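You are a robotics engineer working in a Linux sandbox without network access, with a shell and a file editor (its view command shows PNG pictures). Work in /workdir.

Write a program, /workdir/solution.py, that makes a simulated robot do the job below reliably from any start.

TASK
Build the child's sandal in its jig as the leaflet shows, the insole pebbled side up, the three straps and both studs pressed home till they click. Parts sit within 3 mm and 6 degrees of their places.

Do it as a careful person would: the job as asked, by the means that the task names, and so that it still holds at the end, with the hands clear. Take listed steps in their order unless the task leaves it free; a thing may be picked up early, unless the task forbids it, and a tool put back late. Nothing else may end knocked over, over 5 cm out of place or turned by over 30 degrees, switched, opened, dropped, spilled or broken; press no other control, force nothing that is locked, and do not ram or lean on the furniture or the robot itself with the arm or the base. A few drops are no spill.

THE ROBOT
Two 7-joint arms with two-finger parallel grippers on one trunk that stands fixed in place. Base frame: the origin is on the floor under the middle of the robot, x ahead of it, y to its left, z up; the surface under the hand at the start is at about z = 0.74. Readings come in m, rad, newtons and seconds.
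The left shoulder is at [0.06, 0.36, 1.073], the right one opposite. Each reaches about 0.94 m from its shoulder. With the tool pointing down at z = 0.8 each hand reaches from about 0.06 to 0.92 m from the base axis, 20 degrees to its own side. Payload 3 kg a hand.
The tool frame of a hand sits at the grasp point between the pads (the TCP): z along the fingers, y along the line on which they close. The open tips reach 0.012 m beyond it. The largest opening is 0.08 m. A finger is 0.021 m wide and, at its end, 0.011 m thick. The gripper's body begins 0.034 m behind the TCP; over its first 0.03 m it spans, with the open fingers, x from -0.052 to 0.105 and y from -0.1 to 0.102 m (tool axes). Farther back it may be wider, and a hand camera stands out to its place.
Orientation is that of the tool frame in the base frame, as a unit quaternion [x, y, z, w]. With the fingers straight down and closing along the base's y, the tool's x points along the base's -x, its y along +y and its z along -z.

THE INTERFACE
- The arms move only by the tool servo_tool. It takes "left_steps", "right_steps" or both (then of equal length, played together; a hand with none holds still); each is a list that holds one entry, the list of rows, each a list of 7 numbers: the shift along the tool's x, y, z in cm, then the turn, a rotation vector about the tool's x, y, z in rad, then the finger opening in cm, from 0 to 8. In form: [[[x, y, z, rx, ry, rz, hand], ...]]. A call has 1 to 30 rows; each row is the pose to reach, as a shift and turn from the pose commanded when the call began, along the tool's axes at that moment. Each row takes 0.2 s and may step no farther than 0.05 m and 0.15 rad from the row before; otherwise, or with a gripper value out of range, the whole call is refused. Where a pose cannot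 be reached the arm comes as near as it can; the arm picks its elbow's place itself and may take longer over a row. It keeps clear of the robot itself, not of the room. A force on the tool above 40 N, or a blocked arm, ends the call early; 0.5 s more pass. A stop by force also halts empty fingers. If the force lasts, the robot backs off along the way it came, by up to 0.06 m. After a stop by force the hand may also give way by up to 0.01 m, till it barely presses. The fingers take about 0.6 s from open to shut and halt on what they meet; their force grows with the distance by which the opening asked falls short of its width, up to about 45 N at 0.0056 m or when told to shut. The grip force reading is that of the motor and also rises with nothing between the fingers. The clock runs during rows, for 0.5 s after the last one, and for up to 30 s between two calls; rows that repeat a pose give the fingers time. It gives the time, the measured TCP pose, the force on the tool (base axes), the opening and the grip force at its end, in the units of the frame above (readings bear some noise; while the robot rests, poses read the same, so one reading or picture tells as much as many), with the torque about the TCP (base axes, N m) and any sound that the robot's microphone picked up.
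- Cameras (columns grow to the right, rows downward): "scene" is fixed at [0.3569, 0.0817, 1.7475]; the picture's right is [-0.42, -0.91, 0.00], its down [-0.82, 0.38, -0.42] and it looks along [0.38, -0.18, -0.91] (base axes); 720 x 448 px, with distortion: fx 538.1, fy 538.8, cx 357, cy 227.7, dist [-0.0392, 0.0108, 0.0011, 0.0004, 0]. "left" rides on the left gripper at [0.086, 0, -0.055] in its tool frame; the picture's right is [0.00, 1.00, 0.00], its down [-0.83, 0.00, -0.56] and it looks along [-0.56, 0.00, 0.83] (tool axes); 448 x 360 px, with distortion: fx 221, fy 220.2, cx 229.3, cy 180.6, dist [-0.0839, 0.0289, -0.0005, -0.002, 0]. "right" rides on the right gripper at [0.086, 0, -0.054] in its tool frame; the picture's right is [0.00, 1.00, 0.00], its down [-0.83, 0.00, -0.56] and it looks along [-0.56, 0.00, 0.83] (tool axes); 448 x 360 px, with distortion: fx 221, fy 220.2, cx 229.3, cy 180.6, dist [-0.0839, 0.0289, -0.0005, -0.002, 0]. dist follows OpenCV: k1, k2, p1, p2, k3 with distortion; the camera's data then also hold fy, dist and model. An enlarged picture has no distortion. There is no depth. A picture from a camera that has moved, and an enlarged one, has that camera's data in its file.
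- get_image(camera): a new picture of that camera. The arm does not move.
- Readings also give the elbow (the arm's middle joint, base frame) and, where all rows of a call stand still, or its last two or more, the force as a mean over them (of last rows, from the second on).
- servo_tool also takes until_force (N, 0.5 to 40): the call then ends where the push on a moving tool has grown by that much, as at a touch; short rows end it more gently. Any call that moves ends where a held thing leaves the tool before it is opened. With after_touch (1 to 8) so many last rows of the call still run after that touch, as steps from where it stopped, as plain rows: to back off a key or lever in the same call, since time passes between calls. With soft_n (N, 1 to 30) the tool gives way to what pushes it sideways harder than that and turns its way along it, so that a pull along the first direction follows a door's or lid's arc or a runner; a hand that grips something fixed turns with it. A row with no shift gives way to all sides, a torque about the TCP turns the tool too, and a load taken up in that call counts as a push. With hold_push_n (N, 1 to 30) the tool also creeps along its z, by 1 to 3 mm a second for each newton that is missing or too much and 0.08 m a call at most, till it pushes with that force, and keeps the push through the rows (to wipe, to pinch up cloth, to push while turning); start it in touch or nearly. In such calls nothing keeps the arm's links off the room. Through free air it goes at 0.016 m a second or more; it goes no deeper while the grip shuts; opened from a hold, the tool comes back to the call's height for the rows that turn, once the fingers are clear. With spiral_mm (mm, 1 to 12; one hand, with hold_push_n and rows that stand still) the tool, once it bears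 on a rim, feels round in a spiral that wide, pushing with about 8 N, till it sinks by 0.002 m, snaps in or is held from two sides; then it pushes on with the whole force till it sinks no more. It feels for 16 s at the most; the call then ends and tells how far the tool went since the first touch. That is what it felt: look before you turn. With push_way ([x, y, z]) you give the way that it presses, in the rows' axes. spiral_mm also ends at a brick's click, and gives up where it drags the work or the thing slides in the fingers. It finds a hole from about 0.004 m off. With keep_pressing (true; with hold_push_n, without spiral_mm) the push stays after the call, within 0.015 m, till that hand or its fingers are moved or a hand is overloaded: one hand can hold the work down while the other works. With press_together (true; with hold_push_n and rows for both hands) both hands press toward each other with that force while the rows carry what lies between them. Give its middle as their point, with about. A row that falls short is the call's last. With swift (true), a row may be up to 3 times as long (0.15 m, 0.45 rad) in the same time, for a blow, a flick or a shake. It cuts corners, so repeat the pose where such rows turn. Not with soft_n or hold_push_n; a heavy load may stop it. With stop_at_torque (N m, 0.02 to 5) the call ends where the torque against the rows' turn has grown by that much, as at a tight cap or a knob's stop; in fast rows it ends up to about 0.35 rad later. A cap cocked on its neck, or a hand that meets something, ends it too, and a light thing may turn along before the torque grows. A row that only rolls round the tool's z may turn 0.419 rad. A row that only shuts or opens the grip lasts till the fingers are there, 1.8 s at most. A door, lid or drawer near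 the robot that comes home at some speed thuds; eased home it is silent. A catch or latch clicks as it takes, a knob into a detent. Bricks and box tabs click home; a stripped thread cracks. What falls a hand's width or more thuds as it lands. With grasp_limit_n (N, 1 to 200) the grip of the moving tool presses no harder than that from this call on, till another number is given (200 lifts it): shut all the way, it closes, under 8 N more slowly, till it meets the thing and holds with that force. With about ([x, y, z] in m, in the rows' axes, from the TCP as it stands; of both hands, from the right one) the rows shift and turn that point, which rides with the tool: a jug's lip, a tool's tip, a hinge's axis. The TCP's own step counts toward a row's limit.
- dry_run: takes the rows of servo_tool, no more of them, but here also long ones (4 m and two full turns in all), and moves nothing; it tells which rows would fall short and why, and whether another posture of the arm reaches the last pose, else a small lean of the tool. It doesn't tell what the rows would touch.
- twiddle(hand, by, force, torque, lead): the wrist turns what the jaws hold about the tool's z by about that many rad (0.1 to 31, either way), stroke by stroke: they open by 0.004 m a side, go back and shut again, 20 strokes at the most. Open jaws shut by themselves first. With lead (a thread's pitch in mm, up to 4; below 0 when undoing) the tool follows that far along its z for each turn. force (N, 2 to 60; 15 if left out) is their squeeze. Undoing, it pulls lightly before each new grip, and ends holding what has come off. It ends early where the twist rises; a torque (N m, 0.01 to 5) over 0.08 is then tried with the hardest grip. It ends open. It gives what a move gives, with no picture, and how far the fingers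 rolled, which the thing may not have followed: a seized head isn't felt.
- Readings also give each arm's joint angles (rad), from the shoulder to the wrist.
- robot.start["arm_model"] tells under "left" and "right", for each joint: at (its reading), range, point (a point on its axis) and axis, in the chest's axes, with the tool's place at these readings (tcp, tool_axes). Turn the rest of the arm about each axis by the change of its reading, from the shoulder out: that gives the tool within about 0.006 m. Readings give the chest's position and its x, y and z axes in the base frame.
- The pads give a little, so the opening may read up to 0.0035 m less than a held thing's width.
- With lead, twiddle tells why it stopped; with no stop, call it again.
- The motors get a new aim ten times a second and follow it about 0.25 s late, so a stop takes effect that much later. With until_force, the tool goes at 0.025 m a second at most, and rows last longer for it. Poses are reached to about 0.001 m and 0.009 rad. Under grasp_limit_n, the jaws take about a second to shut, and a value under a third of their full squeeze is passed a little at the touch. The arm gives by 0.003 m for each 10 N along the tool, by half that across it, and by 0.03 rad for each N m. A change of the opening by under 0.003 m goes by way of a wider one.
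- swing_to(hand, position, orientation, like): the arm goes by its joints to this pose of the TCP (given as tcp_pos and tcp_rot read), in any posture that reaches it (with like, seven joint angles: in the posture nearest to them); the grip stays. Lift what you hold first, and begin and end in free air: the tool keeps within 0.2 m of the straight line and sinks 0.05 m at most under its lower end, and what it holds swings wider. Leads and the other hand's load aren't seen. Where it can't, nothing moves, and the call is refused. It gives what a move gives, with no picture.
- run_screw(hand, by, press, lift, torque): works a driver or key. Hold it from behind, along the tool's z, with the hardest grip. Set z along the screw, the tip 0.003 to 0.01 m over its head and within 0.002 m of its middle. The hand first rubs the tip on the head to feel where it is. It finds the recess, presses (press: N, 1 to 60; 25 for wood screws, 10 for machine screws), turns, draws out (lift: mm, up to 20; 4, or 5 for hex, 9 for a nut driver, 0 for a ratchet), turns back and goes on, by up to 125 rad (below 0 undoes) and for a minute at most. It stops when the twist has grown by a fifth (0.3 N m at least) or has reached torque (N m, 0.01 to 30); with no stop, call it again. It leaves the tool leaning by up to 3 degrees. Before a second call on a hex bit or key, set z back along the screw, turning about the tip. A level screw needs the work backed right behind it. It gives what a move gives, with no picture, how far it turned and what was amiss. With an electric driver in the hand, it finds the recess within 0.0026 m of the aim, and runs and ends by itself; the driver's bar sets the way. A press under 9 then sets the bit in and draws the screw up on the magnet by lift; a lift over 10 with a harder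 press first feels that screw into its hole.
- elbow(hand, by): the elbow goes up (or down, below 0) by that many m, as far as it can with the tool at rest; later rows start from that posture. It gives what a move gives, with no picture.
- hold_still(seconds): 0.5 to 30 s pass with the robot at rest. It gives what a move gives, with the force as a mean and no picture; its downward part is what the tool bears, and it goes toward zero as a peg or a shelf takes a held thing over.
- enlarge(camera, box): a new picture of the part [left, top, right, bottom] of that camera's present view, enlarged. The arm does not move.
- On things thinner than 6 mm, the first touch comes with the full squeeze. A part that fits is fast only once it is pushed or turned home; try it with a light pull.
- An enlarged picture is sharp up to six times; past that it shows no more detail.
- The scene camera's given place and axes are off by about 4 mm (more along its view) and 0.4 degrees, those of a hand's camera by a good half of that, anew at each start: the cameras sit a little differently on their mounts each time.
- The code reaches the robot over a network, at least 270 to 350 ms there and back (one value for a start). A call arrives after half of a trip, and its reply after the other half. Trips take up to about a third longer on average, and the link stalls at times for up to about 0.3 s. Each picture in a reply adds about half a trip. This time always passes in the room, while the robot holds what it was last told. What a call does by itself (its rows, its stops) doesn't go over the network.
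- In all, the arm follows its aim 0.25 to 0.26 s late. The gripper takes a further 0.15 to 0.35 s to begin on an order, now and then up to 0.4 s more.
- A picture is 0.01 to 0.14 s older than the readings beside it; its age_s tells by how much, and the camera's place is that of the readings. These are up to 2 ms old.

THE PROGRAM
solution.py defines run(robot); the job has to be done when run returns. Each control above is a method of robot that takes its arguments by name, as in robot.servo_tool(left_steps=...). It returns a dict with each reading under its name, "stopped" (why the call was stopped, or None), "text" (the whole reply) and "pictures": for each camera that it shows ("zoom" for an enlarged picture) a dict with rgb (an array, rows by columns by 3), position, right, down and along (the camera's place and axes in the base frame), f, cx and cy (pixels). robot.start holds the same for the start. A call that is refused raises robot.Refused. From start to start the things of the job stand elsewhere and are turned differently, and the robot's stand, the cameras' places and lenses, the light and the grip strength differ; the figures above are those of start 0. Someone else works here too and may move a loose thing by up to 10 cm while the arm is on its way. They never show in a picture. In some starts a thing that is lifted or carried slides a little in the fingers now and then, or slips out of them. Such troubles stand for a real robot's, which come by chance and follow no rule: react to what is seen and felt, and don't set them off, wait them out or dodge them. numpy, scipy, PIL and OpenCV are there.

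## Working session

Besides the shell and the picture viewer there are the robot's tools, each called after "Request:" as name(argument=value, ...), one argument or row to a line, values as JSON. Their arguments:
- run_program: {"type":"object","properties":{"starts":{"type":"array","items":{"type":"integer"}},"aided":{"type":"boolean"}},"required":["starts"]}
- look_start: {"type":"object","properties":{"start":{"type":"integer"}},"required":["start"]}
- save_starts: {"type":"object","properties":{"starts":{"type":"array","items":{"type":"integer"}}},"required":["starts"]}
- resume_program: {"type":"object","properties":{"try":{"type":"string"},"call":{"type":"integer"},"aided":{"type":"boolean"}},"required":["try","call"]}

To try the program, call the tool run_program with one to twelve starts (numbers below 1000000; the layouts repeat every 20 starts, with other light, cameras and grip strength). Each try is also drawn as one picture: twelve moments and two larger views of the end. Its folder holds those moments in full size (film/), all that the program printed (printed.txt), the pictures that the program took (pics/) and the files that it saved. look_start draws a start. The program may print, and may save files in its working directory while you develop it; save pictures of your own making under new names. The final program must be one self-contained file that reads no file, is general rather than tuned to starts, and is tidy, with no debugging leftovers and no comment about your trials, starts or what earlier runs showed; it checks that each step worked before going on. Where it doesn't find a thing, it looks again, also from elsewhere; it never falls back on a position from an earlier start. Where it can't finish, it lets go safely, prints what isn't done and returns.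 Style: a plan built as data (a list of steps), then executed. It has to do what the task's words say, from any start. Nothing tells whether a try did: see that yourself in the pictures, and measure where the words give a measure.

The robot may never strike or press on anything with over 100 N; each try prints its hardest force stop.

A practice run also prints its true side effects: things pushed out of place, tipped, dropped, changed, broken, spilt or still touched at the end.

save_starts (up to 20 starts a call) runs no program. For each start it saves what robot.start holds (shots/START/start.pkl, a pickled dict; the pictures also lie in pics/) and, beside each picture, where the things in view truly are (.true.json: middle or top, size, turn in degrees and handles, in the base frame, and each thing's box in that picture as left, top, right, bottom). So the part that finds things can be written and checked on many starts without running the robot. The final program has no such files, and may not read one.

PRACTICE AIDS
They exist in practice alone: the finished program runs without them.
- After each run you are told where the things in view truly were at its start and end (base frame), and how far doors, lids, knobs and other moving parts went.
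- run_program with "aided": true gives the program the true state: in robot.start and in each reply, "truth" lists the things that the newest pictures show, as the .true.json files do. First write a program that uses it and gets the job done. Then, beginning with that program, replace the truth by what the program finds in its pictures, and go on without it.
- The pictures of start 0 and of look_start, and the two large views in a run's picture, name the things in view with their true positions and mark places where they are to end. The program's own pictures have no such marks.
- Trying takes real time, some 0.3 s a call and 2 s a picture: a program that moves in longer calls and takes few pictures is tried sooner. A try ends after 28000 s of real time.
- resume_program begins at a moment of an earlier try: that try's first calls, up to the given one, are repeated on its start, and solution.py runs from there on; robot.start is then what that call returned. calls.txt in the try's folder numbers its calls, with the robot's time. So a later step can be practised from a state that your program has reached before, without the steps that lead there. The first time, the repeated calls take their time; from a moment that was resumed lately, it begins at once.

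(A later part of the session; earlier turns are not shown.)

```bash
cd /workdir && cat src/40_arms.py src/50_planning.py
```

```text
# ---------------------------------------------------------------- arms

def between(keys, step, spin=6.5):
    """Poses that lead through the keys in steps of at most so many mm and degrees."""
    path = []
    for a, b in zip(keys, keys[1:]):
        move, roll = b[:3, 3] - a[:3, 3], rotvec(b @ inv(a))
        count = int(max(np.linalg.norm(move) / step, np.degrees(np.linalg.norm(roll)) / spin)) + 1
        path += [nudge(a, np.r_[move, roll] * (k + 1) / count, a[:3, 3]) for k in range(count)]


class Arm:
    """One arm's kinematics, worked out for many postures at a time."""

    def __init__(self, model, chest):
        self.zero = np.array(model["at"])
        self.low, self.high = (np.array(model["range"]) + (0.15, -0.15)).T
        self.low[3], self.low[5] = 0.68, -0.1
        self.points = apply(chest, 1000 * np.array(model["point"]))
        self.axes = unit(np.array(model["axis"])) @ chest[:3, :3].T
        self.tool = chest @ pose(1000 * np.array(model["tcp"]), np.array(model["tool_axes"]).T)

    def forward(self, postures):
        """The tool's poses, a point on each joint's axis, and the axes."""
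        moved = np.tile(np.eye(4), (len(postures), 1, 1))
        points, axes = [], []
        for point, axis, by in zip(self.points, self.axes, (postures - self.zero).T):
            points.append(moved[:, :3, :3] @ point + moved[:, :3, 3])
            axes.append(moved[:, :3, :3] @ axis)
            moved[:, :3, :3] = moved[:, :3, :3] @ Rotation.from_rotvec(by[:, None] * axis).as_matrix()
            moved[:, :3, 3] = points[-1] - moved[:, :3, :3] @ point
        return moved @ self.tool, np.stack(points, 1), np.stack(axes, 1)

    def solve(self, targets):
        """Elbow-up postures for tool poses, and the strain of each (infinite if out of reach)."""
        postures = np.tile(self.zero, (len(targets), 1))
        ahead, now = targets[:, :3, 3] - self.points[0], self.tool[:3, 3] - self.points[0]
        bearing = np.arctan2(ahead[:, 1], ahead[:, 0]) - np.arctan2(now[1], now[0])
        postures[:, 0] += bearing * self.axes[0, 2]
        weights = np.array([1, 1, 1, 1, 1, 1, 8.0])
        for _ in range(22):
            tools, points, axes = self.forward(postures)
            error = np.c_[(targets - tools)[:, :3, 3] / 300, rotvec(targets @ inv(tools))]
            slopes = np.concatenate([np.cross(axes, tools[:, None, :3, 3] - points) / 300, axes], 2)
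            slopes *= weights[:, None]
            normal = slopes @ slopes.transpose(0, 2, 1) + np.diag([1, 1, 4, 1, 1, 1, 1]) * 2e-3
            pull = slopes @ error[..., None]
            pull[:, 2, 0] -= 1e-3 * postures[:, 2]
            step = np.linalg.solve(normal, pull)[..., 0]
            postures += weights * step / np.maximum(1, np.abs(step).max(1, keepdims=True) / 0.4)
            postures[:, :6] = np.clip(postures[:, :6], self.low[:6], self.high[:6])
        middle = (self.low[6] + self.high[6]) / 2
        postures[:, 6] = (postures[:, 6] - middle + np.pi) % (2 * np.pi) - np.pi + middle
        spare = np.minimum(postures - self.low, self.high - postures)
        usable = (np.linalg.norm(error, axis=1) < 0.003) & (spare[:, 6] > 0.05)
        usable &= points[:, 5, 2] > TABLE + 130
        return postures, np.where(usable, np.sum(np.clip(1 - spare / 0.4, 0, 1) ** 2, 1), np.inf)


class Hand:
    """Moves one arm and its fingers, and takes pictures with its camera."""

    def __init__(self, robot, readings, side):
        self.robot, self.readings, self.side = robot, readings, side
        chest = pose(1000 * np.array(readings["chest position"]), np.array(readings["chest axes"]).T)
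        self.arm = Arm(readings["arm_model"][side], chest)
        self.camera = Camera(readings["pictures"][side], self.tool, self.opening)
        self.aim, self.asked = self.tool, 80.0
        self.clicks, self.load, self.held = 0, None, None
        outward = 1 if side == "left" else -1
        self.park = shift(420, 430 * outward, 1000) @ DOWN
        self.halfway = shift(560, 200 * outward, 950) @ DOWN

    @property
    def tool(self):
        return pose(1000 * np.array(self.readings[self.side + "_tcp_pos"]),
                    Rotation.from_quat(self.readings[self.side + "_tcp_rot"]).as_matrix())

    @property
    def opening(self):
        return 1000 * self.readings[self.side + "_opening"]

    @property
    def force(self):
        return np.array(self.readings[self.side + "_ft_force"])

    @property
    def posture(self):
        return np.array(self.readings[self.side + "_joint angles"])

    def call(self, control, **arguments):
        reply = getattr(self.robot, control)(**arguments)
        self.readings.update(reply)
        self.clicks += reply["text"].lower().count("click")
        return reply

    def follow(self, path, **options):
        """Plays poses as rows. Gives the reason if it was stopped on the way."""
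        while len(path):
            relative = inv(self.aim) @ path[:30]
            rows = np.c_[relative[:, :3, 3] / 10, rotvec(relative), np.full(len(relative), self.asked / 10)]
            count = np.cumprod(np.linalg.norm(rows[:, 3:6], axis=1) < 2.0).sum()
            stopped = self.call("servo_tool", **{self.side + "_steps": [rows[:count].tolist()]},
                                **options)["stopped"]
            if stopped:
                way = between([self.aim, *path[:count]], 0.1)
                self.aim = way[np.linalg.norm((way - self.tool)[:, :3, 3], axis=1).argmin()]
                return stopped
            self.aim, path = path[count - 1], path[count:]
        return None

    def move(self, *keys, step=20.0):
        """Goes through the poses along straight lines, in free air."""
        stopped = self.follow(between([self.aim, *keys], step))
        if stopped:
            raise Trouble(f"the {self.side} hand was stopped ({stopped})")

    def swing(self, target, posture):
        """Goes by the joints, so that the arm ends in a known posture. Tells whether it could."""
        try:
            stopped = self.call("swing_to", hand=self.side, like=posture.tolist(),
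                                position=(target[:3, 3] / 1000).tolist(),
                                orientation=Rotation.from_matrix(target[:3, :3]).as_quat().tolist())["stopped"]
        except self.robot.Refused:
            return False
        self.aim = self.tool if stopped else target
        if stopped:
            raise Trouble(f"the {self.side} hand was stopped ({stopped})")
        return True

    def line_up(self, target):
        """Goes to a pose nearby, and again till the joints' coarse steps leave it right above it."""
        self.move(target, step=4)
        for _ in range(4):
            error = (self.tool - target)[:3, 3] * (1, 1, 0)
            if np.linalg.norm(error) < 0.4:
                return
            self.move(pose(-0.6 * error) @ self.aim)

    def feel(self, target, force, step=0.6):
        """Goes slowly toward a pose till it meets that force. Tells whether it did."""
        return bool(self.follow(between([self.aim, target], step), until_force=force))

    def set_fingers(self, opening, **options):
        self.asked = float(np.clip(opening, 0, 80))
        self.follow(np.array([self.aim] * 2), **options)

    def look(self, point=None, radius=None):
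        """A picture of a ball in the base frame, or of the whole view."""
        camera = self.camera
        corners = np.array([(0, 0), camera.size])
        if point is not None:
            local = apply(inv(self.tool @ camera.stated_mount), point)
            half = max(30, camera.f * radius * np.linalg.norm(local) / local[2] ** 2)
            half = np.minimum(half * camera.size / camera.size[1], camera.size / 2)
            middle = np.clip(camera.f * local[:2] / local[2] + camera.middle, half, camera.size - half)
            corners = np.array([middle - half, middle + half])
        reply = self.call("enlarge", camera=self.side, box=corners.astype(int).ravel().tolist())
        return View(camera, reply["pictures"]["zoom"], self.tool, self.opening)


# ---------------------------------------------------------------- room for the hand

# Boxes (low corner, high corner, spacing of test points) in the tool frame. For a finger, y
# counts outward from the face of its pad.
TIP = 12.0
FINGER = (((-9, 0, -6), (9, 13, TIP), 3.5), ((-11, 7, -15), (11, 20, -6), 5),
          ((-11, 11, -34), (11, 25.5, -15), 6))
BODY = (((-32, -102, -100), (32, 102, -34), 9), ((-52, -22, -75), (-32, 22, -36), 9),
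        ((32, -24, -85), (105, 24, -37), 9), ((-55, -55, -260), (55, 55, -100), 30))


def skin(boxes):
    """Points on the faces of boxes, but for those that face the wrist."""
    points = []
    for low, high, spacing in boxes:
        ticks = [np.linspace(a, b, int((b - a) / spacing) + 2) for a, b in zip(low, high)]
        grid = np.stack(np.meshgrid(*ticks), -1).reshape(-1, 3)
        points.append(grid[(grid[:, :2] == low[:2]).any(1) | (grid == high).any(1)])
    return np.vstack(points)


FINGER_SKIN, BODY_SKIN = skin(FINGER), skin(BODY)


def finger_points(width, gap):
    """Points of the room that the fingers sweep as they close by gap each on that width."""
    one = FINGER_SKIN + np.outer(width / 2 + gap * (FINGER_SKIN[:, 1] > 5), Y)
    return np.vstack([one, one * (1, -1, 1)])


def fits_in_hand(points, width):
    """Whether points in the tool frame stay out of the hand when the pads are that far apart."""
    folded = np.c_[points[:, 0], np.abs(points[:, 1]) - width / 2 - 2, points[:, 2]]
    return not any(((p > np.subtract(low, room)) & (p < np.add(high, room))).all(1).any()
                   for p, boxes, room in ((folded, FINGER, 0), (points, BODY, 3))
                   for low, high, _ in boxes)


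class Relief:
    """A height map of the bench with some (mesh, pose) things on it, in 1 mm cells."""
    CORNER, SIZE = np.array([150, -750]), (1100, 1500)

    def __init__(self, table, things):
        heights = np.full(self.SIZE, table, np.float32)
        tris = np.vstack([np.zeros((0, 3, 3))] + [apply(at, m.points)[m.faces] for m, at in things])
        tris = tris[np.argsort(tris[..., 2].max(1))]
        cells = np.rint(tris[..., :2] - self.CORNER).astype(np.int32)[..., ::-1].copy()
        for corners, top in zip(cells, tris[..., 2].max(1).tolist()):
            cv2.fillConvexPoly(heights, corners, top)
        self.table, self.maps = table, {0: heights}

    def grown(self, margin):
        if margin not in self.maps:
            disc = cv2.getStructuringElement(cv2.MORPH_ELLIPSE if margin < 8 else cv2.MORPH_RECT,
                                             (2 * margin + 1,) * 2)
            self.maps[margin] = cv2.dilate(self.maps[0], disc)
        return self.maps[margin]

    def headroom(self, poses, points, margin):
        """For each pose, how far the points stay above all that lies within margin of them."""
        room = [np.zeros(0)]
        for first in range(0, len(poses), 500):
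            world = apply(poses[first:first + 500], points)
            cells = np.clip(world[..., :2] - self.CORNER + 0.5, 0, np.subtract(self.SIZE, 1)).astype(int)
            room.append((world[..., 2] - self.grown(margin)[cells[..., 0], cells[..., 1]]).min(1))
        return np.concatenate(room)


# ---------------------------------------------------------------- grasps

@dataclass
class Grasp:
    """A tool pose in a thing's own frame, the width between the pads, and how poor a hold it is."""
    tool: np.ndarray
    width: float
    cost: float


LEANS, ANY_LEAN = (0, 10, -10, 20, -20, 30, -30, 40, -40, 50, -50), range(-180, 180, 15)


def pinches(point, azimuth, width, bite, leans=LEANS, skews=(0,), cost=0.0):
    """Grasps round a point, with the tips going past it by bite. The pads close along the thing's
    y, turned by azimuth; the hand leans about that line, and may be skewed out of square."""
    for lean, skew in itertools.product(leans, skews):
        anchor = (-4.5 * np.clip(np.sin(np.radians(2 * lean)) * 1.5, -1, 1), 0,
                  TIP - bite - width / 2 * abs(np.sin(np.radians(skew))))
        yield Grasp(pose(point) @ turn(Z, azimuth) @ DOWN @ turn(Y, lean) @ turn(X, skew)
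                    @ pose(np.negative(anchor)), width, cost + abs(skew) / 2.5)


def both_ways(point, azimuth, *arguments, **options):
    return [g for a in (azimuth, azimuth + 180) for g in pinches(point, a, *arguments, **options)]


def arch_grasps(name):
    return [*pinches((0, 0, POST_FOOT[name] - 4.5), 90, BAND_WIDTH[name], 8, skews=(0, 6, -6, 12, -12))]


def stud_grasps(width):
    return [*pinches((0, 0, 5.3), 0, width, 3.2, ANY_LEAN),
            *pinches((0, 0, 6.3), 0, width, 2.5, ANY_LEAN, cost=1),
            *pinches((0, 0, 5), 0, width, 7, ANY_LEAN)]


INSERT_TOP = (0, 0, INSERT - 1.8)
GRASPS = {
    "sole": [*both_ways((-18, 3.95, 9), 0, 58.3, 6), *both_ways((-18, 3.95, 12), 0, 58.3, 4, cost=1)],
    "insole": both_ways((-18, 3.95, 4.4), 0, 50.3, 2.8),
    "cushion": [*pinches(INSERT_TOP, 90, 30, 1.8, skews=(0, 5, -5, 8, -8)),
                *pinches(INSERT_TOP, 0, 46, 1.8, cost=0.5)],
    "shank": [*pinches(INSERT_TOP, 0, 16, 1.8), *pinches(INSERT_TOP, 90, 56, 1.8, cost=1.5)],
    "ring": [*pinches(INSERT_TOP, 0, 31.1, 1.8)],
    "core": [*pinches(INSERT_TOP, 0, 17, 1.8)],
    "toe strap": arch_grasps("toe strap"),
    "instep strap": arch_grasps("instep strap"),
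    "heel strap": [*both_ways((0, 0, 24), 0, 65.8, 9, ANY_LEAN),
                   *both_ways((3, 0, 30), 0, 65.8, 4, ANY_LEAN, cost=1),
                   *both_ways((0, 31, 24), 0, 3.8, 9, ANY_LEAN, cost=3),
                   *both_ways((0, -31, 24), 0, 3.8, 9, ANY_LEAN, cost=3)],
    "pink stud": stud_grasps(19),
    "yellow stud": stud_grasps(22),
}
GRASPS = {name: [g for g in grasps
                 if fits_in_hand(apply(inv(g.tool), KINDS[name].mesh.cloud), g.width)]
          for name, grasps in GRASPS.items()}
PICK_GAP, RELEASE_GAP = 4.0, 1.7


class Access:
    """How well each hand can hold a thing at one pose: `cost` by hand, twin and grasp, and `lift`,
    how far above that pose the fingers must let go. More lift than `proud` rules a grasp out."""

    def __init__(self, hands, relief, grasps, poses, gap, proud=0.0):
        self.poses = poses
        self.tools = poses[:, None] @ np.array([g.tool for g in grasps])
        tilt = angle(self.tools[..., :3, 2], -Z)
        cost = np.where(tilt < 62, (tilt / 25) ** 2 + [g.cost / 2 for g in grasps], np.inf)
        self.lift = np.zeros(cost.shape)
        widths = np.array([g.width for g in grasps])
        for width in np.unique(widths):
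            live = np.isfinite(cost) & (widths == width)
            tools, fingers = self.tools[live], finger_points(width, gap)
            lift = np.maximum(0.4 - relief.headroom(tools, fingers, 2 if gap else 0), 0)
            lift = np.maximum(lift, 3 - relief.headroom(tools, BODY_SKIN, 7))
            tight = np.clip(-relief.headroom(tools, fingers, 5) - lift, 0, 3) / 3
            cost[live] += np.where(lift <= proud + 0.01, tight + lift / 4, np.inf)
            self.lift[live] = lift
        live = np.isfinite(cost)
        self.cost = np.array([cost] * len(hands))
        for number, hand in enumerate(hands):
            if live.any():
                self.cost[number][live] += hand.arm.solve(self.tools[live])[1]
        self.best = self.cost.min(1)


@dataclass
class Carry:
    """One pick and one put. The grasp is in the frame of the thing as it was found, and `goal` is
    the look-alike of the asked pose that suits the arm."""
    hand: Hand
    grasp: Grasp
    goal: np.ndarray
    lift: float
    final: bool


def join(hands, grasps, at, pick, put, final):
    """The best carry from one Access to another."""
    hand, grasp = np.unravel_index(np.argmin(pick.best + put.best), pick.best.shape)
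    first, second = pick.cost[hand, :, grasp].argmin(), put.cost[hand, :, grasp].argmin()
    twin = inv(at) @ pick.poses[first]
    return Carry(hands[hand], Grasp(twin @ grasps[grasp].tool, grasps[grasp].width, 0),
                 put.poses[second] @ inv(twin), put.lift[second, grasp], final)


REGRASP_COST = 5.0


def plan_carry(hands, relief, name, at, goal, proud, resting_poses):
    """The first carry on the best way to the goal, by way of resting poses where that is needed."""
    grasps, twins = GRASPS[name], KINDS[name].twins()
    pick = Access(hands, relief, grasps, at @ twins, PICK_GAP)
    put = Access(hands, relief, grasps, goal @ twins, 0, proud)
    direct = (pick.best + put.best).min()
    if direct > REGRASP_COST + 2 and np.isfinite(pick.best.min() + put.best.min()):
        stops = [Access(hands, relief, grasps, rest @ twins, PICK_GAP) for rest in resting_poses()]
        best = np.array([stop.best.ravel() for stop in stops])
        onward = (best + put.best.ravel()).min(1)
        hops = np.array([(best + row).min(1) for row in best]) + REGRASP_COST
        for _ in range(2):
            onward = np.minimum(onward, (hops + onward).min(1))
        total = (best + pick.best.ravel()).min(1) + REGRASP_COST + onward
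        if total.min() < direct:
            return join(hands, grasps, at, pick, stops[total.argmin()], False)
    return join(hands, grasps, at, pick, put, True) if np.isfinite(direct) else None
```

```bash
cd /workdir && cat src/60_bench.py src/70_building.py src/80_plan.py dev/hooks.py dev/rp.py mk.sh
```

```text
# ---------------------------------------------------------------- keeping track of the bench

SURE, LIKELY = 0.5, 0.25
TALLEST, CLEARANCE = 85.0, 15.0
BOARDS = {"strap board": (0, -220, 0), "sole board": (0, 225, 0)}
PARTS = tuple(GRASPS)


class Bench:
    """Where things are, and the moves and pictures that keep that up to date."""

    def __init__(self, robot):
        readings = dict(robot.start)
        self.hands = [Hand(robot, readings, side) for side in HANDS]
        self.active = list(self.hands)
        self.table, self.places, self.views = TABLE, {}, {}

    def shapes(self, *left_out):
        return [(KINDS[name].mesh, at) for name, at in self.places.items() if name not in left_out]

    def relief(self, *left_out):
        return Relief(self.table, self.shapes(*left_out))

    def centre(self, name):
        return apply(self.places[name], KINDS[name].mesh.centre)

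    # ------------------------------------------------------------ getting about

    def raised(self, hand, tools, relief):
        """The poses, lifted as far as it takes for the hand and its load to pass over everything."""
        points = np.vstack([BODY_SKIN[::3], finger_points(min(hand.opening, hand.asked), 8)[::5]])
        if hand.load:
            points = np.vstack([points, apply(hand.held, KINDS[hand.load].mesh.cloud[:300])])
        lift = np.maximum(CLEARANCE - relief.headroom(tools, points, 18),
                          self.table + TALLEST - apply(tools, points)[..., 2].min(1))
        tools = tools.copy()
        tools[:, 2, 3] += np.maximum(lift, 0)
        return tools

    def glide(self, hand, target, detour=True):
        """Goes up, and over to the lowest safe point above the target."""
        relief = self.relief()
        start, end = self.raised(hand, np.array([hand.aim, target]), relief)
        postures = hand.arm.solve(np.array([start, end]))[0]
        if np.abs(postures[0] - hand.posture).max() > 0.6:
            postures[0] = hand.posture
        path = hand.arm.forward(np.linspace(*postures, 40))[0]
        extra = max(0, (self.raised(hand, path, relief) - path)[:, 2, 3].max() - 4)
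        if extra > 70 and detour:
            self.glide(hand, hand.halfway, False)
            return self.glide(hand, target, False)
        start, high = shift(z=extra) @ start, shift(z=extra) @ end
        if start[2, 3] > hand.aim[2, 3] + 3:
            hand.move(start, step=25)
        if not hand.swing(high, postures[1]):
            if detour:
                self.glide(hand, hand.halfway, False)
                return self.glide(hand, target, False)
            hand.move(*(shift(z=extra + 10) @ path[::3]), high, step=30)
        if extra > 3 and hand.feel(end, 10, 5):
            raise Trouble(f"the {hand.side} hand met something")

    def travel(self, hand, target):
        """Like glide, once the other hand is out of the way."""
        for other in self.active:
            if other is not hand:
                self.glide(other, other.park)
        self.active = [hand]
        return self.glide(hand, target)

    # ------------------------------------------------------------ looking

    def look_at(self, point, radius, earlier=(), hands=None, name=None, distance=None, pitch=0):
        """Takes a picture of a ball from a free, easy place, unlike those of the earlier views."""
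        distance, relief, choices = distance or 160 + radius, self.relief(), []
        marks = apply(self.places[name], KINDS[name].mesh.cloud[:25]) if name else point[None]
        slants = np.array([33, 22, 44, 54])
        for hand in hands or self.hands:
            mount = hand.camera.stated_mount[:3, 3]
            tools = np.array([pose(point) @ turn(Z, azimuth) @ DOWN @ turn(Y, pitch)
                              @ pose(apply(turn(Y, -slant), -distance * Z) - mount)
                              for azimuth in range(0, 360, 30) for slant in slants])
            tools = self.raised(hand, tools, relief)
            postures, strain = hand.arm.solve(tools)
            eyes = apply(tools, mount[None])[:, 0]
            cost = strain + 3 * np.linalg.norm(eyes - point, axis=1) / distance
            cost += np.tile(np.abs(slants - 33) / 12, 12) + 1.5 * (hand not in self.active)
            cost += 0.25 * np.abs(postures - hand.posture).max(1)
            for view in earlier:
                cost += np.clip(90 - angle(tools[:, :3, 1], view.tool[:3, 1]), 0, 90) / 22
            for k in np.argsort(cost)[:12]:
                hidden = np.zeros(len(marks), bool)
                for mesh, at in self.shapes(name) if name else ():
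                    hidden |= mesh.hides(apply(inv(at), eyes[k]), apply(inv(at), marks), 1.5)
                choices.append((cost[k] + 5 * hidden.mean(), hand, tools[k]))
        cost, hand, tool = min(choices, key=lambda choice: choice[0])
        if not np.isfinite(cost):
            raise Trouble("no hand can get a view of that place")
        self.travel(hand, tool)
        if hand.asked < 70 and radius > 40:
            hand.set_fingers(80)
        return hand.look(point, radius)

    def look_twice(self, point, radius, earlier=(), **options):
        first = self.look_at(point, radius, earlier, **options)
        return [first, self.look_at(point, radius, [*earlier, first], **options)]

    def supported(self, name, at, relief):
        """Whether a thing at this pose rests on something, and not inside the table."""
        points = KINDS[name].mesh.points
        return (apply(at, points)[:, 2].min() > self.table - 3
                and relief.headroom(at[None], np.vstack([points, KINDS[name].mesh.cloud]), 3)[0] < 4)

    def sightings(self, name, views, rejected=()):
        """Fits of a thing at the likely places in the views, the best first."""
        kind, others, relief = KINDS[name], self.shapes(name), self.relief(name)
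        guesses, fits = [], []
        for spot in likely_spots(kind, views):
            showing = [v for v in views if v.inside(v.project(spot), 10)
                       and v.unhidden(spot[None], ())[0]]
            showing = sorted(showing, key=lambda view: pixel_size(view, spot))[:3]
            if showing and all(np.linalg.norm((spot - r)[:2]) > 20 for r in rejected):
                score = silhouette_search(kind, showing, spot, False, 1)[0][0]
                guesses.append((score * min(1, 0.7 * len(showing)), spot, showing))
        for _, spot, showing in sorted(guesses, key=lambda guess: -guess[0])[:4]:
            fit = recognise(kind, showing, spot, others, enough=0.6)
            if self.supported(name, fit.pose, relief):
                fits.append(fit)
                if fit.grade > 0.6:
                    break
        return sorted(fits, key=lambda fit: -fit.grade)

    def find_jig(self):
        """Finds the jig and the leaflet behind it, and measures both cameras' mounts on the jig."""
        jig, views, fits = KINDS["jig"], [], []
        for x, y in ((480, 170), (580, 230), (400, 300)):
            for hand, side in zip(self.hands, (1, -1)):
                self.glide(hand, shift(x, side * y, 1040) @ turn(Z, -15 * side) @ DOWN)
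                views.append(hand.look())
            fits = [fit for fit in self.sightings("jig", views) if fit.grade > LIKELY]
            if fits:
                break
        if not fits:
            raise Trouble("the jig is not in sight")
        self.places["jig"] = fits[0].pose
        behind = self.centre("jig") + (290, 0, 120)
        self.places["leaflet"] = recognise(KINDS["leaflet"], views, behind).pose
        for hand in self.hands:
            views = []
            for distance, pitch in ((190, 0), (370, 0), (190, 38), (190, -8), (330, 38), (190, 38)):
                views.append(self.look_at(self.centre("jig"), 135, views[-2:], [hand], None, distance, pitch))
            starts = [self.places["jig"] @ turn(Z, a) for a in (0, 180)]
            start = max((fit_at_rest(jig, at, views[1::3]) for at in starts), key=lambda f: f.grade)
            fit = refine(jig, start.pose, views, (), LEVEL, COARSE + FINE[2:], hand.camera)
            if fit.grade < SURE:
                raise Trouble(f"the {hand.side} camera shows no clear jig")
            self.places["jig"] = fit.pose
        self.table = self.places["jig"][2, 3] - PLATE

    def survey(self):
        """Finds the boards and, roughly, every part."""
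        jig, views, doubtful = self.places["jig"], [], []
        for x, y in ((-80, -260), (130, -260), (20, 0), (0, 225))[::-1 if self.active[0].side == "left" else 1]:
            views += self.look_twice(apply(jig, (x, y, 0)), 230, distance=320)
        for name, place in BOARDS.items():
            spot = apply(jig, place)
            near = sorted(views, key=lambda view: np.linalg.norm(view.project(spot) - view.size / 2))
            self.places[name] = recognise(KINDS[name], near[:4], spot).pose
        for name in PARTS:
            fits = self.sightings(name, views)
            if fits and fits[0].grade > LIKELY:
                self.places[name] = fits[0].pose
            if not fits or fits[0].grade < 0.6:
                doubtful.append(name)
        for name in doubtful:
            self.examine(name)

    def measure(self, name, earlier=()):
        """Fits a thing to two close pictures of its last known place. Tells whether it is there."""
        kind, others = KINDS[name], self.shapes(name)
        views = self.look_twice(self.centre(name), kind.mesh.radius + 14, earlier, name=name)
        fit = fit_at_rest(kind, self.places[name], views, others)
        if fit.grade < SURE + 0.1:
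            fit = max(fit, recognise(kind, views, self.centre(name), others), key=lambda f: f.grade)
        self.views[name] = views
        there = fit.grade >= SURE and self.supported(name, fit.pose, self.relief(name))
        if there:
            self.places[name] = fit.pose
        return there

    def examine(self, name):
        """Measures a thing; if it isn't where it was, searches ever more of the bench for it."""
        if name in self.places and (self.measure(name) or self.measure(name, self.views[name])):
            return
        jig = self.places["jig"]
        areas = [self.centre(name)] if name in self.places else []
        areas += [apply(jig, (x, y, 0)) for x, y in (
            (0, 0), (-80, -260), (130, -260), (0, 225), (0, -450), (-130, 0), (150, 330), (-100, 380))]
        rejected = []
        self.places.pop(name, None)
        for area in areas:
            for fit in self.sightings(name, self.look_twice(area, 220, distance=300), rejected)[:2]:
                if fit.grade > LIKELY:
                    self.places[name] = fit.pose
                    if self.measure(name):
                        return
                    rejected.append(self.centre(name))
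                    del self.places[name]
        raise Trouble(f"the {name} is nowhere in sight")


# ---------------------------------------------------------------- building

@dataclass
class Step:
    """Sets a part on a base. `place` is its pose there; it first meets the base `entry` above
    that, may be let go `proud` above it, and is pressed with up to `push` newtons till it clicks."""
    part: str
    base: str
    place: np.ndarray
    entry: float
    proud: float = 1.0
    push: float = 0.0


SQUEEZE = 40


class Builder:
    """Carries out steps, checking each."""

    def __init__(self, robot):
        self.bench = Bench(robot)
        self.clicked = set()

    def goal(self, step):
        return self.bench.places[step.base] @ step.place

    def resting_poses(self, name):
        return []

    def pick(self, name, carry):
        bench, hand, kind = self.bench, carry.hand, KINDS[name]
        target = bench.places[name] @ carry.grasp.tool
        bench.travel(hand, target)
        hand.set_fingers(carry.grasp.width + 2 * PICK_GAP)
        view = hand.look(bench.centre(name), kind.mesh.radius + 14)
        others = bench.shapes(name)
        if (agreement(view, kind, bench.places[name], others) or 0) < LIKELY:
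            raise Trouble(f"the {name} has moved")
        if hand.feel(shift(z=12) @ target, 8, step=5) or hand.feel(target, 6, step=1.5):
            raise Trouble(f"the fingers met something by the {name}")
        hand.set_fingers(0, grasp_limit_n=SQUEEZE)
        if not -4.5 < hand.opening - carry.grasp.width < 2.5:
            hand.set_fingers(carry.grasp.width + 2 * PICK_GAP)
            raise Trouble(f"the fingers did not close on the {name}")
        hand.load, hand.held = name, inv(hand.tool) @ bench.places.pop(name)
        hand.held[1, 3] += (inv(target) @ hand.tool)[1, 3]
        hand.move(shift(z=15) @ hand.aim, step=4)

    def check_load(self, hand, radius):
        """Measures how the part sits in the fingers, and gives the picture."""
        kind, at = KINDS[hand.load], hand.tool @ hand.held
        view = hand.look(apply(at, kind.mesh.centre), radius)
        firm = refine(kind, at, [view], (), (0.3,) * 3 + (1,) * 3, FINE)
        slid = refine(kind, at, [view], (), (3,) * 3 + (8,) * 3)
        fit = slid if slid.grade > firm.grade + 0.08 else firm
        if fit.grade < LIKELY:
            raise Trouble(f"the {hand.load} is not as it should be in the fingers")
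        hand.held = inv(hand.tool) @ fit.pose
        return view

    def put(self, step, carry):
        bench, hand, name = self.bench, carry.hand, step.part
        radius = KINDS[name].mesh.radius
        twin = inv(self.goal(step)) @ carry.goal

        def above(height):
            return shift(z=height) @ self.goal(step) @ twin @ inv(hand.held)

        def height():
            return (hand.tool - above(0))[2, 3]

        bench.travel(hand, above(0))
        self.check_load(hand, radius + 12)
        if hand.feel(above(step.entry + 7), 8, step=5):
            raise Trouble(f"the {name} met something on its way down")
        self.check_load(hand, radius + 25)
        hand.line_up(above(step.entry + 2))
        hand.feel(shift(z=carry.lift - 1.5 * (carry.lift == 0) - step.entry - 2) @ hand.aim, 8)
        self.note("first", height(), hand.force)
        if step.push:
            clicks = hand.clicks
            for _ in range(12):
                hand.move(shift(z=-1) @ hand.aim, step=0.5)
                self.note("push", height(), hand.force, hand.clicks - clicks)
                if hand.force[2] > step.push:
                    break
        hand.move(shift(z=np.clip(0.3 * hand.force[2], 0, 12)) @ hand.aim, step=2)
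        bench.places[name], hand.load = self.goal(step) @ twin, None
        hand.set_fingers(hand.opening + 5.5)
        hand.move(shift(z=20) @ hand.aim, step=4)

    def note(self, *what):
        pass

    def is_home(self, step):
        distance, turned = mismatch(KINDS[step.part], self.bench.places[step.part], self.goal(step))
        return distance < 2.2 and turned < 4

    def carry_out(self, step):
        bench = self.bench
        for _ in range(3):
            bench.examine(step.part)
            if self.is_home(step):
                return
            carry = plan_carry(bench.hands, bench.relief(step.part), step.part, bench.places[step.part],
                               self.goal(step), step.proud, lambda: self.resting_poses(step.part))
            self.pick(step.part, carry)
            self.put(step, carry)
        raise Trouble("no luck")


# ---------------------------------------------------------------- the job

PLAN = [
    Step("sole", "jig", shift(), entry=10.4),
    Step("cushion", "sole", shift(*POCKETS["cushion"], BED - INSERT), entry=INSERT, proud=6.5),
    Step("shank", "sole", shift(*POCKETS["shank"], BED - INSERT), entry=INSERT, proud=6.5),
    Step("ring", "sole", shift(*POCKETS["ring"], BED - INSERT), entry=INSERT, proud=6.5),
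    Step("core", "ring", shift(), entry=INSERT, proud=6.5),
    Step("insole", "sole", shift(z=BED), entry=RIM - BED),
    Step("toe strap", "sole", shift(*SOCKETS["toe strap"], RIM), entry=TAB, push=28),
    Step("instep strap", "sole", shift(*SOCKETS["instep strap"], RIM), entry=TAB, push=28),
    Step("heel strap", "sole", shift(*SOCKETS["heel strap"], RIM), entry=TAB, push=28),
    Step("pink stud", "toe strap", shift(z=POST_FOOT["toe strap"]), entry=7, push=20),
    Step("yellow stud", "instep strap", shift(z=POST_FOOT["instep strap"]), entry=7, push=20),
]


def run(robot):
    builder = Builder(robot)
    builder.bench.find_jig()
    builder.bench.survey()
    for step in PLAN:
        builder.carry_out(step)


# ================= development hooks (not part of the final program)
import pickle as _pk, time as _tm, traceback as _tb
_LOG=[None];_ST={'n':0,'clock':0,'truth':{}}
def _log(*a):
    if _LOG[0] is None: _LOG[0]=open('dev.txt','w')
    def f(x):
        if isinstance(x,np.ndarray): return np.array2string(x,precision=1,suppress_small=True,separator=',').replace(' ','')
        return f'{x:.2f}' if isinstance(x,float) else str(x)
    print(f"[{_ST['n']} {_ST['clock']:.0f}s]",*map(f,a),file=_LOG[0],flush=True)
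def _d(name,at):
    c=apply(at,KINDS[name].mesh.centre);return f'({c[0]:.1f},{c[1]:.1f},{c[2]:.1f}) y{np.degrees(np.arctan2(at[1,0],at[0,0])):.1f} t{angle(at[:3,2],Z):.1f}'
def _e(T): return np.r_[T[:3,3],np.degrees(rotvec(T))]
_KN={id(k):n for n,k in KINDS.items()}
def _pack(r):
    r=dict(r);r['pictures']={k:{**p,'rgb':cv2.imencode('.png',p['rgb'])[1]} for k,p in (r.get('pictures') or {}).items()};return r
class _Rec:
    def __init__(s,robot,save=True):
        s._r=robot;s.start=robot.start;s.Refused=robot.Refused;s._f=open('rec.pkl','wb') if save else None
        if save: _pk.dump(('start',{},_pack(robot.start)),s._f)
    def __getattr__(s,name):
        def call(**kw):
            _ST['n']+=1
            try: r=getattr(s._r,name)(**kw)
            except s.Refused as x:
                _log('REFUSED',name,str(x)[:300])
                if s._f: _pk.dump((name,kw,str(x)),s._f);s._f.flush()
                raise
            if s._f: _pk.dump((name,kw,_pack(r)),s._f);s._f.flush()
            _ST['clock']=r.get('clock',_ST['clock'])
            if r['stopped'] and 'as much as was asked' not in r['stopped']: _log('STOP',r['stopped'][:200])
            for l in r['text'].split('\n'):
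                if 'sound' in l.lower() or 'heard' in l.lower() or 'microphone' in l.lower(): _log('SOUND',l[:200])
            return r
        return call
def _wrap(owner,name,after=None,before=None):
    g=globals() if owner is None else None
    old=g[name] if g else getattr(owner,name)
    def new(*a,**k):
        if before: before(*a,**k)
        t=_tm.process_time();r=old(*a,**k)
        if after: after(r,_tm.process_time()-t,*a,**k)
        return r
    if g: g[name]=new
    else: setattr(owner,name,new)
_G=lambda f:[None if g is None else round(g,2) for g in f.grades]
_wrap(Bench,'sightings',lambda r,t,s,n,*a,**k:_log('sight',n,[(_d(n,f.pose),round(float(f.grade),2)) for f in r[:3]],t))
_wrap(Bench,'find_jig',lambda r,t,s:_log('jig',_d('jig',s.places['jig']),'leaflet',_d('leaflet',s.places['leaflet']),*[np.r_[h.camera.error[:3,3],1000*rotvec(h.camera.error)] for h in s.hands],t))
_wrap(Bench,'survey',lambda r,t,s:_log('boards',*[_d(n,s.places[n]) for n in BOARDS],t))
_wrap(Bench,'measure',lambda r,t,s,n,*a:_log('measure',n,r,_d(n,s.places[n]),[round(agreement(v,KINDS[n],s.places[n],s.shapes(n)) or -1,2) for v in s.views[n]],t))
_wrap(None,'plan_carry',lambda r,t,h,rel,n,at,*a:_log('plan',n,r and (r.hand.side,'final' if r.final else 'stage '+_d(n,r.goal),f'w{r.grasp.width} lift {r.lift:.1f} tilt {angle((at@r.grasp.tool)[:3,2],-Z):.0f}/{angle((r.goal@r.grasp.tool)[:3,2],-Z):.0f}'),t))
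_wrap(Builder,'pick',lambda r,t,s,n,c:_log('picked',n,c.hand.opening))
def _pre(s,h,*a,**k): _ST['held']=h.held
_wrap(Builder,'check_load',lambda r,t,s,h,*a,**k:_log('load',h.load,'shift',apply(h.held,KINDS[h.load].mesh.centre)-apply(_ST['held'],KINDS[h.load].mesh.centre),'rot',np.degrees(rotvec(h.held@inv(_ST['held']))),round(agreement(r,KINDS[h.load],h.tool@h.held) or -1,2),'open',h.opening),_pre)
_wrap(Builder,'is_home',lambda r,t,s,st:_log('home?',st.part,r,_e(inv(s.goal(st))@s.bench.places[st.part]) if mismatch(KINDS[st.part],s.goal(st),s.bench.places[st.part])[0]<25 else ''))
_wrap(Hand,'feel',lambda r,t,s,w,f,*a,**k:_log('felt',f,'at',(s.tool-w)[:3,3],s.force) if r else None)
Builder.note=lambda s,*a:_log(*a)
_print=print
def print(*a,**k):
    if 'file' not in k: _log('PRINT',*a)
    _print(*a,**k)
_run=run
def run(robot,save=True):
    t=_tm.time()
    try: _run(_Rec(robot,save))
    except Exception:
        _log(_tb.format_exc()[-900:])
    _log('END real',_tm.time()-t,'cpu',_tm.process_time())
import sys,pickle,cv2,os,glob,numpy as np
sys.path.insert(0,'/workdir');sys.path.insert(0,'/workdir/dev')
def records(run):
    f=open(glob.glob(f'/workdir/runs/{run}*')[0]+'/rec.pkl','rb');R=[]
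    while True:
        try: R.append(pickle.load(f))
        except EOFError: return R
def unpack(r):
    r=dict(r);r['pictures']={k:{**p,'rgb':cv2.imdecode(p['rgb'],1)} for k,p in r['pictures'].items()};return r
class End(BaseException): pass
class Replay:
    class Refused(Exception): pass
    def __init__(s,run,upto=10**9):
        s.R=records(run);s.start=unpack(s.R[0][2]);s.k=0;s.upto=upto
    def __getattr__(s,name):
        def call(**kw):
            s.k+=1
            if s.k>=len(s.R) or s.k>s.upto: raise End('end')
            n,a,r=s.R[s.k]
            if n!=name: raise End(f'diverged at {s.k}: {name} vs {n}')
            if isinstance(r,str): raise s.Refused(r)
            return unpack(r)
        return call
def views(run,errs=None):
    import load as L
    R=records(run);st=unpack(R[0][2]);cams={h:L.Camera(st['pictures'][h],L.toolof(st,h),80) for h in L.HANDS};V={}
    if errs is None:
        import re
        for l in open(glob.glob(f'/workdir/runs/{run}*')[0]+'/dev.txt'):
            if '] jig (' in l: errs=[np.array(eval(x)) for x in re.findall(r'\[[-0-9.,]+\]',l)[-2:]]
    for h,e in zip(L.HANDS,errs or []): cams[h].error=L.nudge(np.eye(4),np.r_[e[:3],np.array(e[3:])/1000],np.zeros(3))
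    for k,(n,a,r) in enumerate(R[1:],1):
        if isinstance(r,str): continue
        st.update(r)
        if n=='enlarge':
            h=a['camera'];V[k]=L.View(cams[h],unpack(r)['pictures']['zoom'],L.toolof(st,h),1000*st[h+'_opening'])
    return V,cams
#!/bin/bash
cd /workdir; cat src/*.py > solution.py; if [ "$1" != final ]; then cat dev/hooks.py >> solution.py; fi; if [ -n "$2" ]; then cat $2 >> solution.py; fi; python3 -c "import solution"
```

```bash
cd /workdir && cat dev/load.py dev/t4.py dev/calls.py dev/t3.py tab.py; cat runs/011*/dev.txt; ls runs runs/011*; ls shots | head -30
```

```text
import glob,sys,pickle,time,types
sys.path.insert(0,'/workdir')
from mont import mont
from tab import truth
src=''.join(open(f).read() for f in sorted(glob.glob('/workdir/src/*.py')))
open('/workdir/dev/sol.py','w').write(src)
from sol import *
NAMES={'jig':'sandal jig','sole':'sandal sole','insole':'sandal insole','cushion':'ball cushion','ring':'heel ring','core':'heel core'}
def toolof(s,h): return pose(1000*np.array(s[h+'_tcp_pos']),Rotation.from_quat(s[h+'_tcp_rot']).as_matrix())
def startviews(s):
    d=pickle.load(open(f'/workdir/shots/{s}/start.pkl','rb'));cams={};vs=[]
    for h in HANDS:
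        cams[h]=Camera(d['pictures'][h],toolof(d,h),80);vs.append(View(cams[h],d['pictures'][h],toolof(d,h),80))
    return d,cams,vs
def draw(v,items,sc=1,gamma=.8):
    im=cv2.resize((255*(v.rgb[:,:,::-1]/255.)**gamma).astype(np.uint8),None,fx=sc,fy=sc,interpolation=cv2.INTER_CUBIC)
    for mesh,at in items:
        p=mesh.contours(apply(inv(at),v.eye),max(.3,3*abs(pixel_size(v,apply(at,mesh.centre)))/sc))[0]
        for u in (v.project(apply(at,p))+.5)*sc-.5:
            if np.abs(u).max()<5000: cv2.circle(im,tuple(np.round(u*8).astype(int).tolist()),5,(0,255,0),-1,cv2.LINE_AA,3)
    return im
def desc(name,at):
    m=KINDS[name].mesh;return f'{np.round(apply(at,m.centre),1)} yaw {np.degrees(np.arctan2(at[1,0],at[0,0])):.1f} tilt {angle(at[:3,2],Z):.1f}'
from load import *
from rp import *
V,c=views('011');print(list(V))
ks=[k for k in V if 34<k<=51];vs=[V[k] for k in ks]
for n in('toe strap','shank','sole'): print(n,np.round(likely_spots(KINDS[n],vs)).tolist())
ims=[]
for v in vs:
    im=draw(v,[]);im[v.mask('grey')>0]=(255,0,255);ims.append(im)
mont(ims,'../pics/m.png',4,.85)
from rp import *
from scipy.spatial.transform import Rotation as Ro
R=records(sys.argv[1]);np.set_printoptions(precision=1,suppress=True,linewidth=200)
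for k in range(int(sys.argv[2]),min(len(R),int(sys.argv[3])+1)):
    n,a,r=R[k]
    if isinstance(r,str): print(k,n,'REFUSED',r);continue
    if n=='servo_tool':
        h='left' if 'left_steps' in a else 'right';rows=np.array(a[h+'_steps'][0])
        print(k,f"{r['clock']:.0f}",h[0],len(rows),np.r_[rows[-1,:3]*10,np.degrees(rows[-1,3:6]),rows[-1,6]*10],'->',1000*np.array(r[h+'_tcp_pos']),np.array(r[h+'_ft_force']),round(1000*r[h+'_opening'],1),*[f'{x}={v}' for x,v in a.items() if 'steps' not in x],(r['stopped'] or '')[:18])
    else: print(k,n,a if n!='enlarge' else a['box'])
from load import *
class R: pass
def world(s):
    T=truth(s);W={}
    for n,k in KINDS.items():
        t=T.get(NAMES.get(n,'sandal leaflet' if n=='leaflet' else n))
        if not t: continue
        m=k.mesh;c=(m.points.min(0)+m.points.max(0))/2
        R=turn(Z,t['yaw']+90)@(turn(Y,-t['tilt']) if n=='heel strap' else np.eye(4))
        W[n]=pose(1000*np.array(t['centre']))@R@pose(-c)
        if not t['tilt'] and n not in('heel strap',):
            z=apply(W[n],m.points)[:,2].min();sup=min((740,748,756,758),key=lambda v:abs(v-z));W[n]=shift(z=sup-z)@W[n]
    return W
if __name__=='__main__':
  print({n:len(g) for n,g in GRASPS.items()},len(FINGER_SKIN),len(BODY_SKIN))
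  for s in map(int,sys.argv[1:]):
    d=pickle.load(open(f'/workdir/shots/{s}/start.pkl','rb'));hands=[Hand(None,d,h) for h in HANDS];W=world(s);J=W['jig']
    G={'sole':J,**{n:J@shift(*POCKETS[n],8) for n in ('cushion','shank','ring')},'core':J@shift(*POCKETS['ring'],8),'insole':J@shift(z=16),**{n:J@shift(*SOCKETS[n],RIM) for n in('toe strap','instep strap','heel strap')}}
    G['pink stud']=G['toe strap']@shift(z=33.5);G['yellow stud']=G['instep strap']@shift(z=49.3)
    out=[]
    for n,g in G.items():
        t=time.time();rel=Relief(740,[(KINDS[k].mesh,a) for k,a in W.items() if k!=n]);tw=KINDS[n].twins()
        pk=Access(hands,rel,GRASPS[n],W[n]@tw,PICK_GAP);pt=Access(hands,rel,GRASPS[n],g@tw,0,6.5 if n in('cushion','shank','ring','core') else 1)
        tot=(pk.best+pt.best);c=join(hands,GRASPS[n],W[n],pk,pt,True)
        out.append(f"{n[:6]} {tot.min():.1f}{c.hand.side[0]}"+(f"[{pk.best.min():.1f},{pt.best.min():.1f}]" if tot.min()>7 else f" {angle((W[n]@c.grasp.tool)[:3,2],-Z):.0f}/{angle((c.goal@c.grasp.tool)[:3,2],-Z):.0f}"+(f" l{c.lift:.1f}" if c.lift>0 else ''))+(f' {time.time()-t:.1f}s' if time.time()-t>1.5 else ''))
        W[n]=g
    print(s,' | '.join(out))
import json,sys
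def truth(s):
    T={}
    for c in ['scene','left','right']:
        for t in json.load(open(f'/workdir/shots/{s}/pics/000_{c}.true.json'))['things']: T[t['name']]=t
    return T
if __name__=='__main__':
  for n in ['sandal jig','sandal sole','sandal insole','sole board','strap board','toe strap','instep strap','heel strap','pink stud','yellow stud','sandal leaflet']:
    print(n)
    for s in range(20):
        t=truth(s).get(n)
        if t: print('  ',s,*t['centre'],t['yaw'],t['tilt'],end=' |')
    print()
[4 4s] sight jig [('(664.4,13.2,751.4) y-0.3 t0.0', 0.63)] 1.59
[34 68s] jig (664.8,14.4,752.2) y-0.2 t0.0 leaflet (995.8,-4.1,872.5) y5.3 t0.0 [0.7,-1.9,0.3,-1.,0.9,-2.7] [-0.6,3.,2.9,-1.1,0.1,0.2] 8.91
[51 101s] sight sole [('(702.4,179.1,767.8) y4.0 t0.0', 0.55), ('(394.8,-62.3,751.9) y-14.6 t0.0', 0.16)] 22.81
[51 101s] sight insole [('(693.1,304.5,762.1) y4.6 t1.1', 0.75)] 1.62
[51 101s] sight cushion [('(716.2,-290.2,759.9) y-0.1 t0.0', 0.75)] 1.15
[51 101s] sight shank [('(780.7,-26.1,749.2) y-88.6 t137.4', 0.7)] 3.08
[51 101s] sight ring [('(558.6,-295.1,760.9) y4.1 t0.0', 0.65)] 0.57
[51 101s] sight core [('(548.9,-235.0,760.9) y22.4 t0.0', 0.79)] 0.50
[51 101s] sight toe strap [('(904.6,-175.6,782.1) y12.1 t104.6', 0.38)] 15.57
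[51 101s] sight instep strap [('(627.3,-388.9,770.7) y75.0 t0.0', 0.79)] 1.29
[51 101s] sight heel strap [('(585.0,-155.3,780.0) y0.1 t0.0', 0.73)] 1.16
[51 101s] sight pink stud [('(705.9,-227.9,755.7) y18.6 t0.0', 0.78)] 0.55
[51 101s] sight yellow stud [('(787.5,-362.4,746.7) y24.1 t0.0', 0.75)] 0.54
[55 137s] measure sole True (701.7,179.8,768.5) y4.4 t0.0 [0.79, 0.74] 1.98
[60 150s] measure toe strap False (904.6,-175.6,782.1) y12.1 t104.6 [0.21, 0.25] 4.91
[64 161s] measure toe strap False (904.6,-175.6,782.1) y12.1 t104.6 [0.14, 0.25] 5.57
[68 172s] sight toe strap [('(932.6,-63.3,769.6) y-42.7 t0.0', 0.39)] 12.75
[68 172s] .py", line 1389, in run
    builder.bench.survey()
    ~~~~~~~~~~~~~~~~~~~~^^
  File "solution.py", line 1433, in new
    t=_tm.process_time();r=old(*a,**k)
                           ~~~^^^^^^^^
  File "solution.py", line 1221, in survey
    self.examine(name)
    ~~~~~~~~~~~~^^^^^^
  File "solution.py", line 1250, in examine
    if self.measure(name):
       ~~~~~~~~~~~~^^^^^^
  File "solution.py", line 1433, in new
    t=_tm.process_time();r=old(*a,**k)
                           ~~~^^^^^^^^
  File "solution.py", line 1226, in measure
    views = self.look_twice(self.centre(name), kind.mesh.radius + 14, earlier, name=name)
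  File "solution.py", line 1150, in look_twice
    first = self.look_at(point, radius, earlier, **options)
  File "solution.py", line 1143, in look_at
    raise Trouble("no hand can get a view of that place")
<run_path>.Trouble: no hand can get a view of that place

[68 172s] END real 183.01 cpu 89.85
runs:
002_start0
003_start2
004_start2
005_start2
006_start2
007_start2
008_start2
009_start2
010_start2
011_start2

runs/011_start2:
calls.txt
dev.txt
film
film.png
pics
printed.txt
rec.pkl
solution.py
0
1
10
11
12
13
14
15
16
17
18
19
2
3
4
5
6
7
8
9
```

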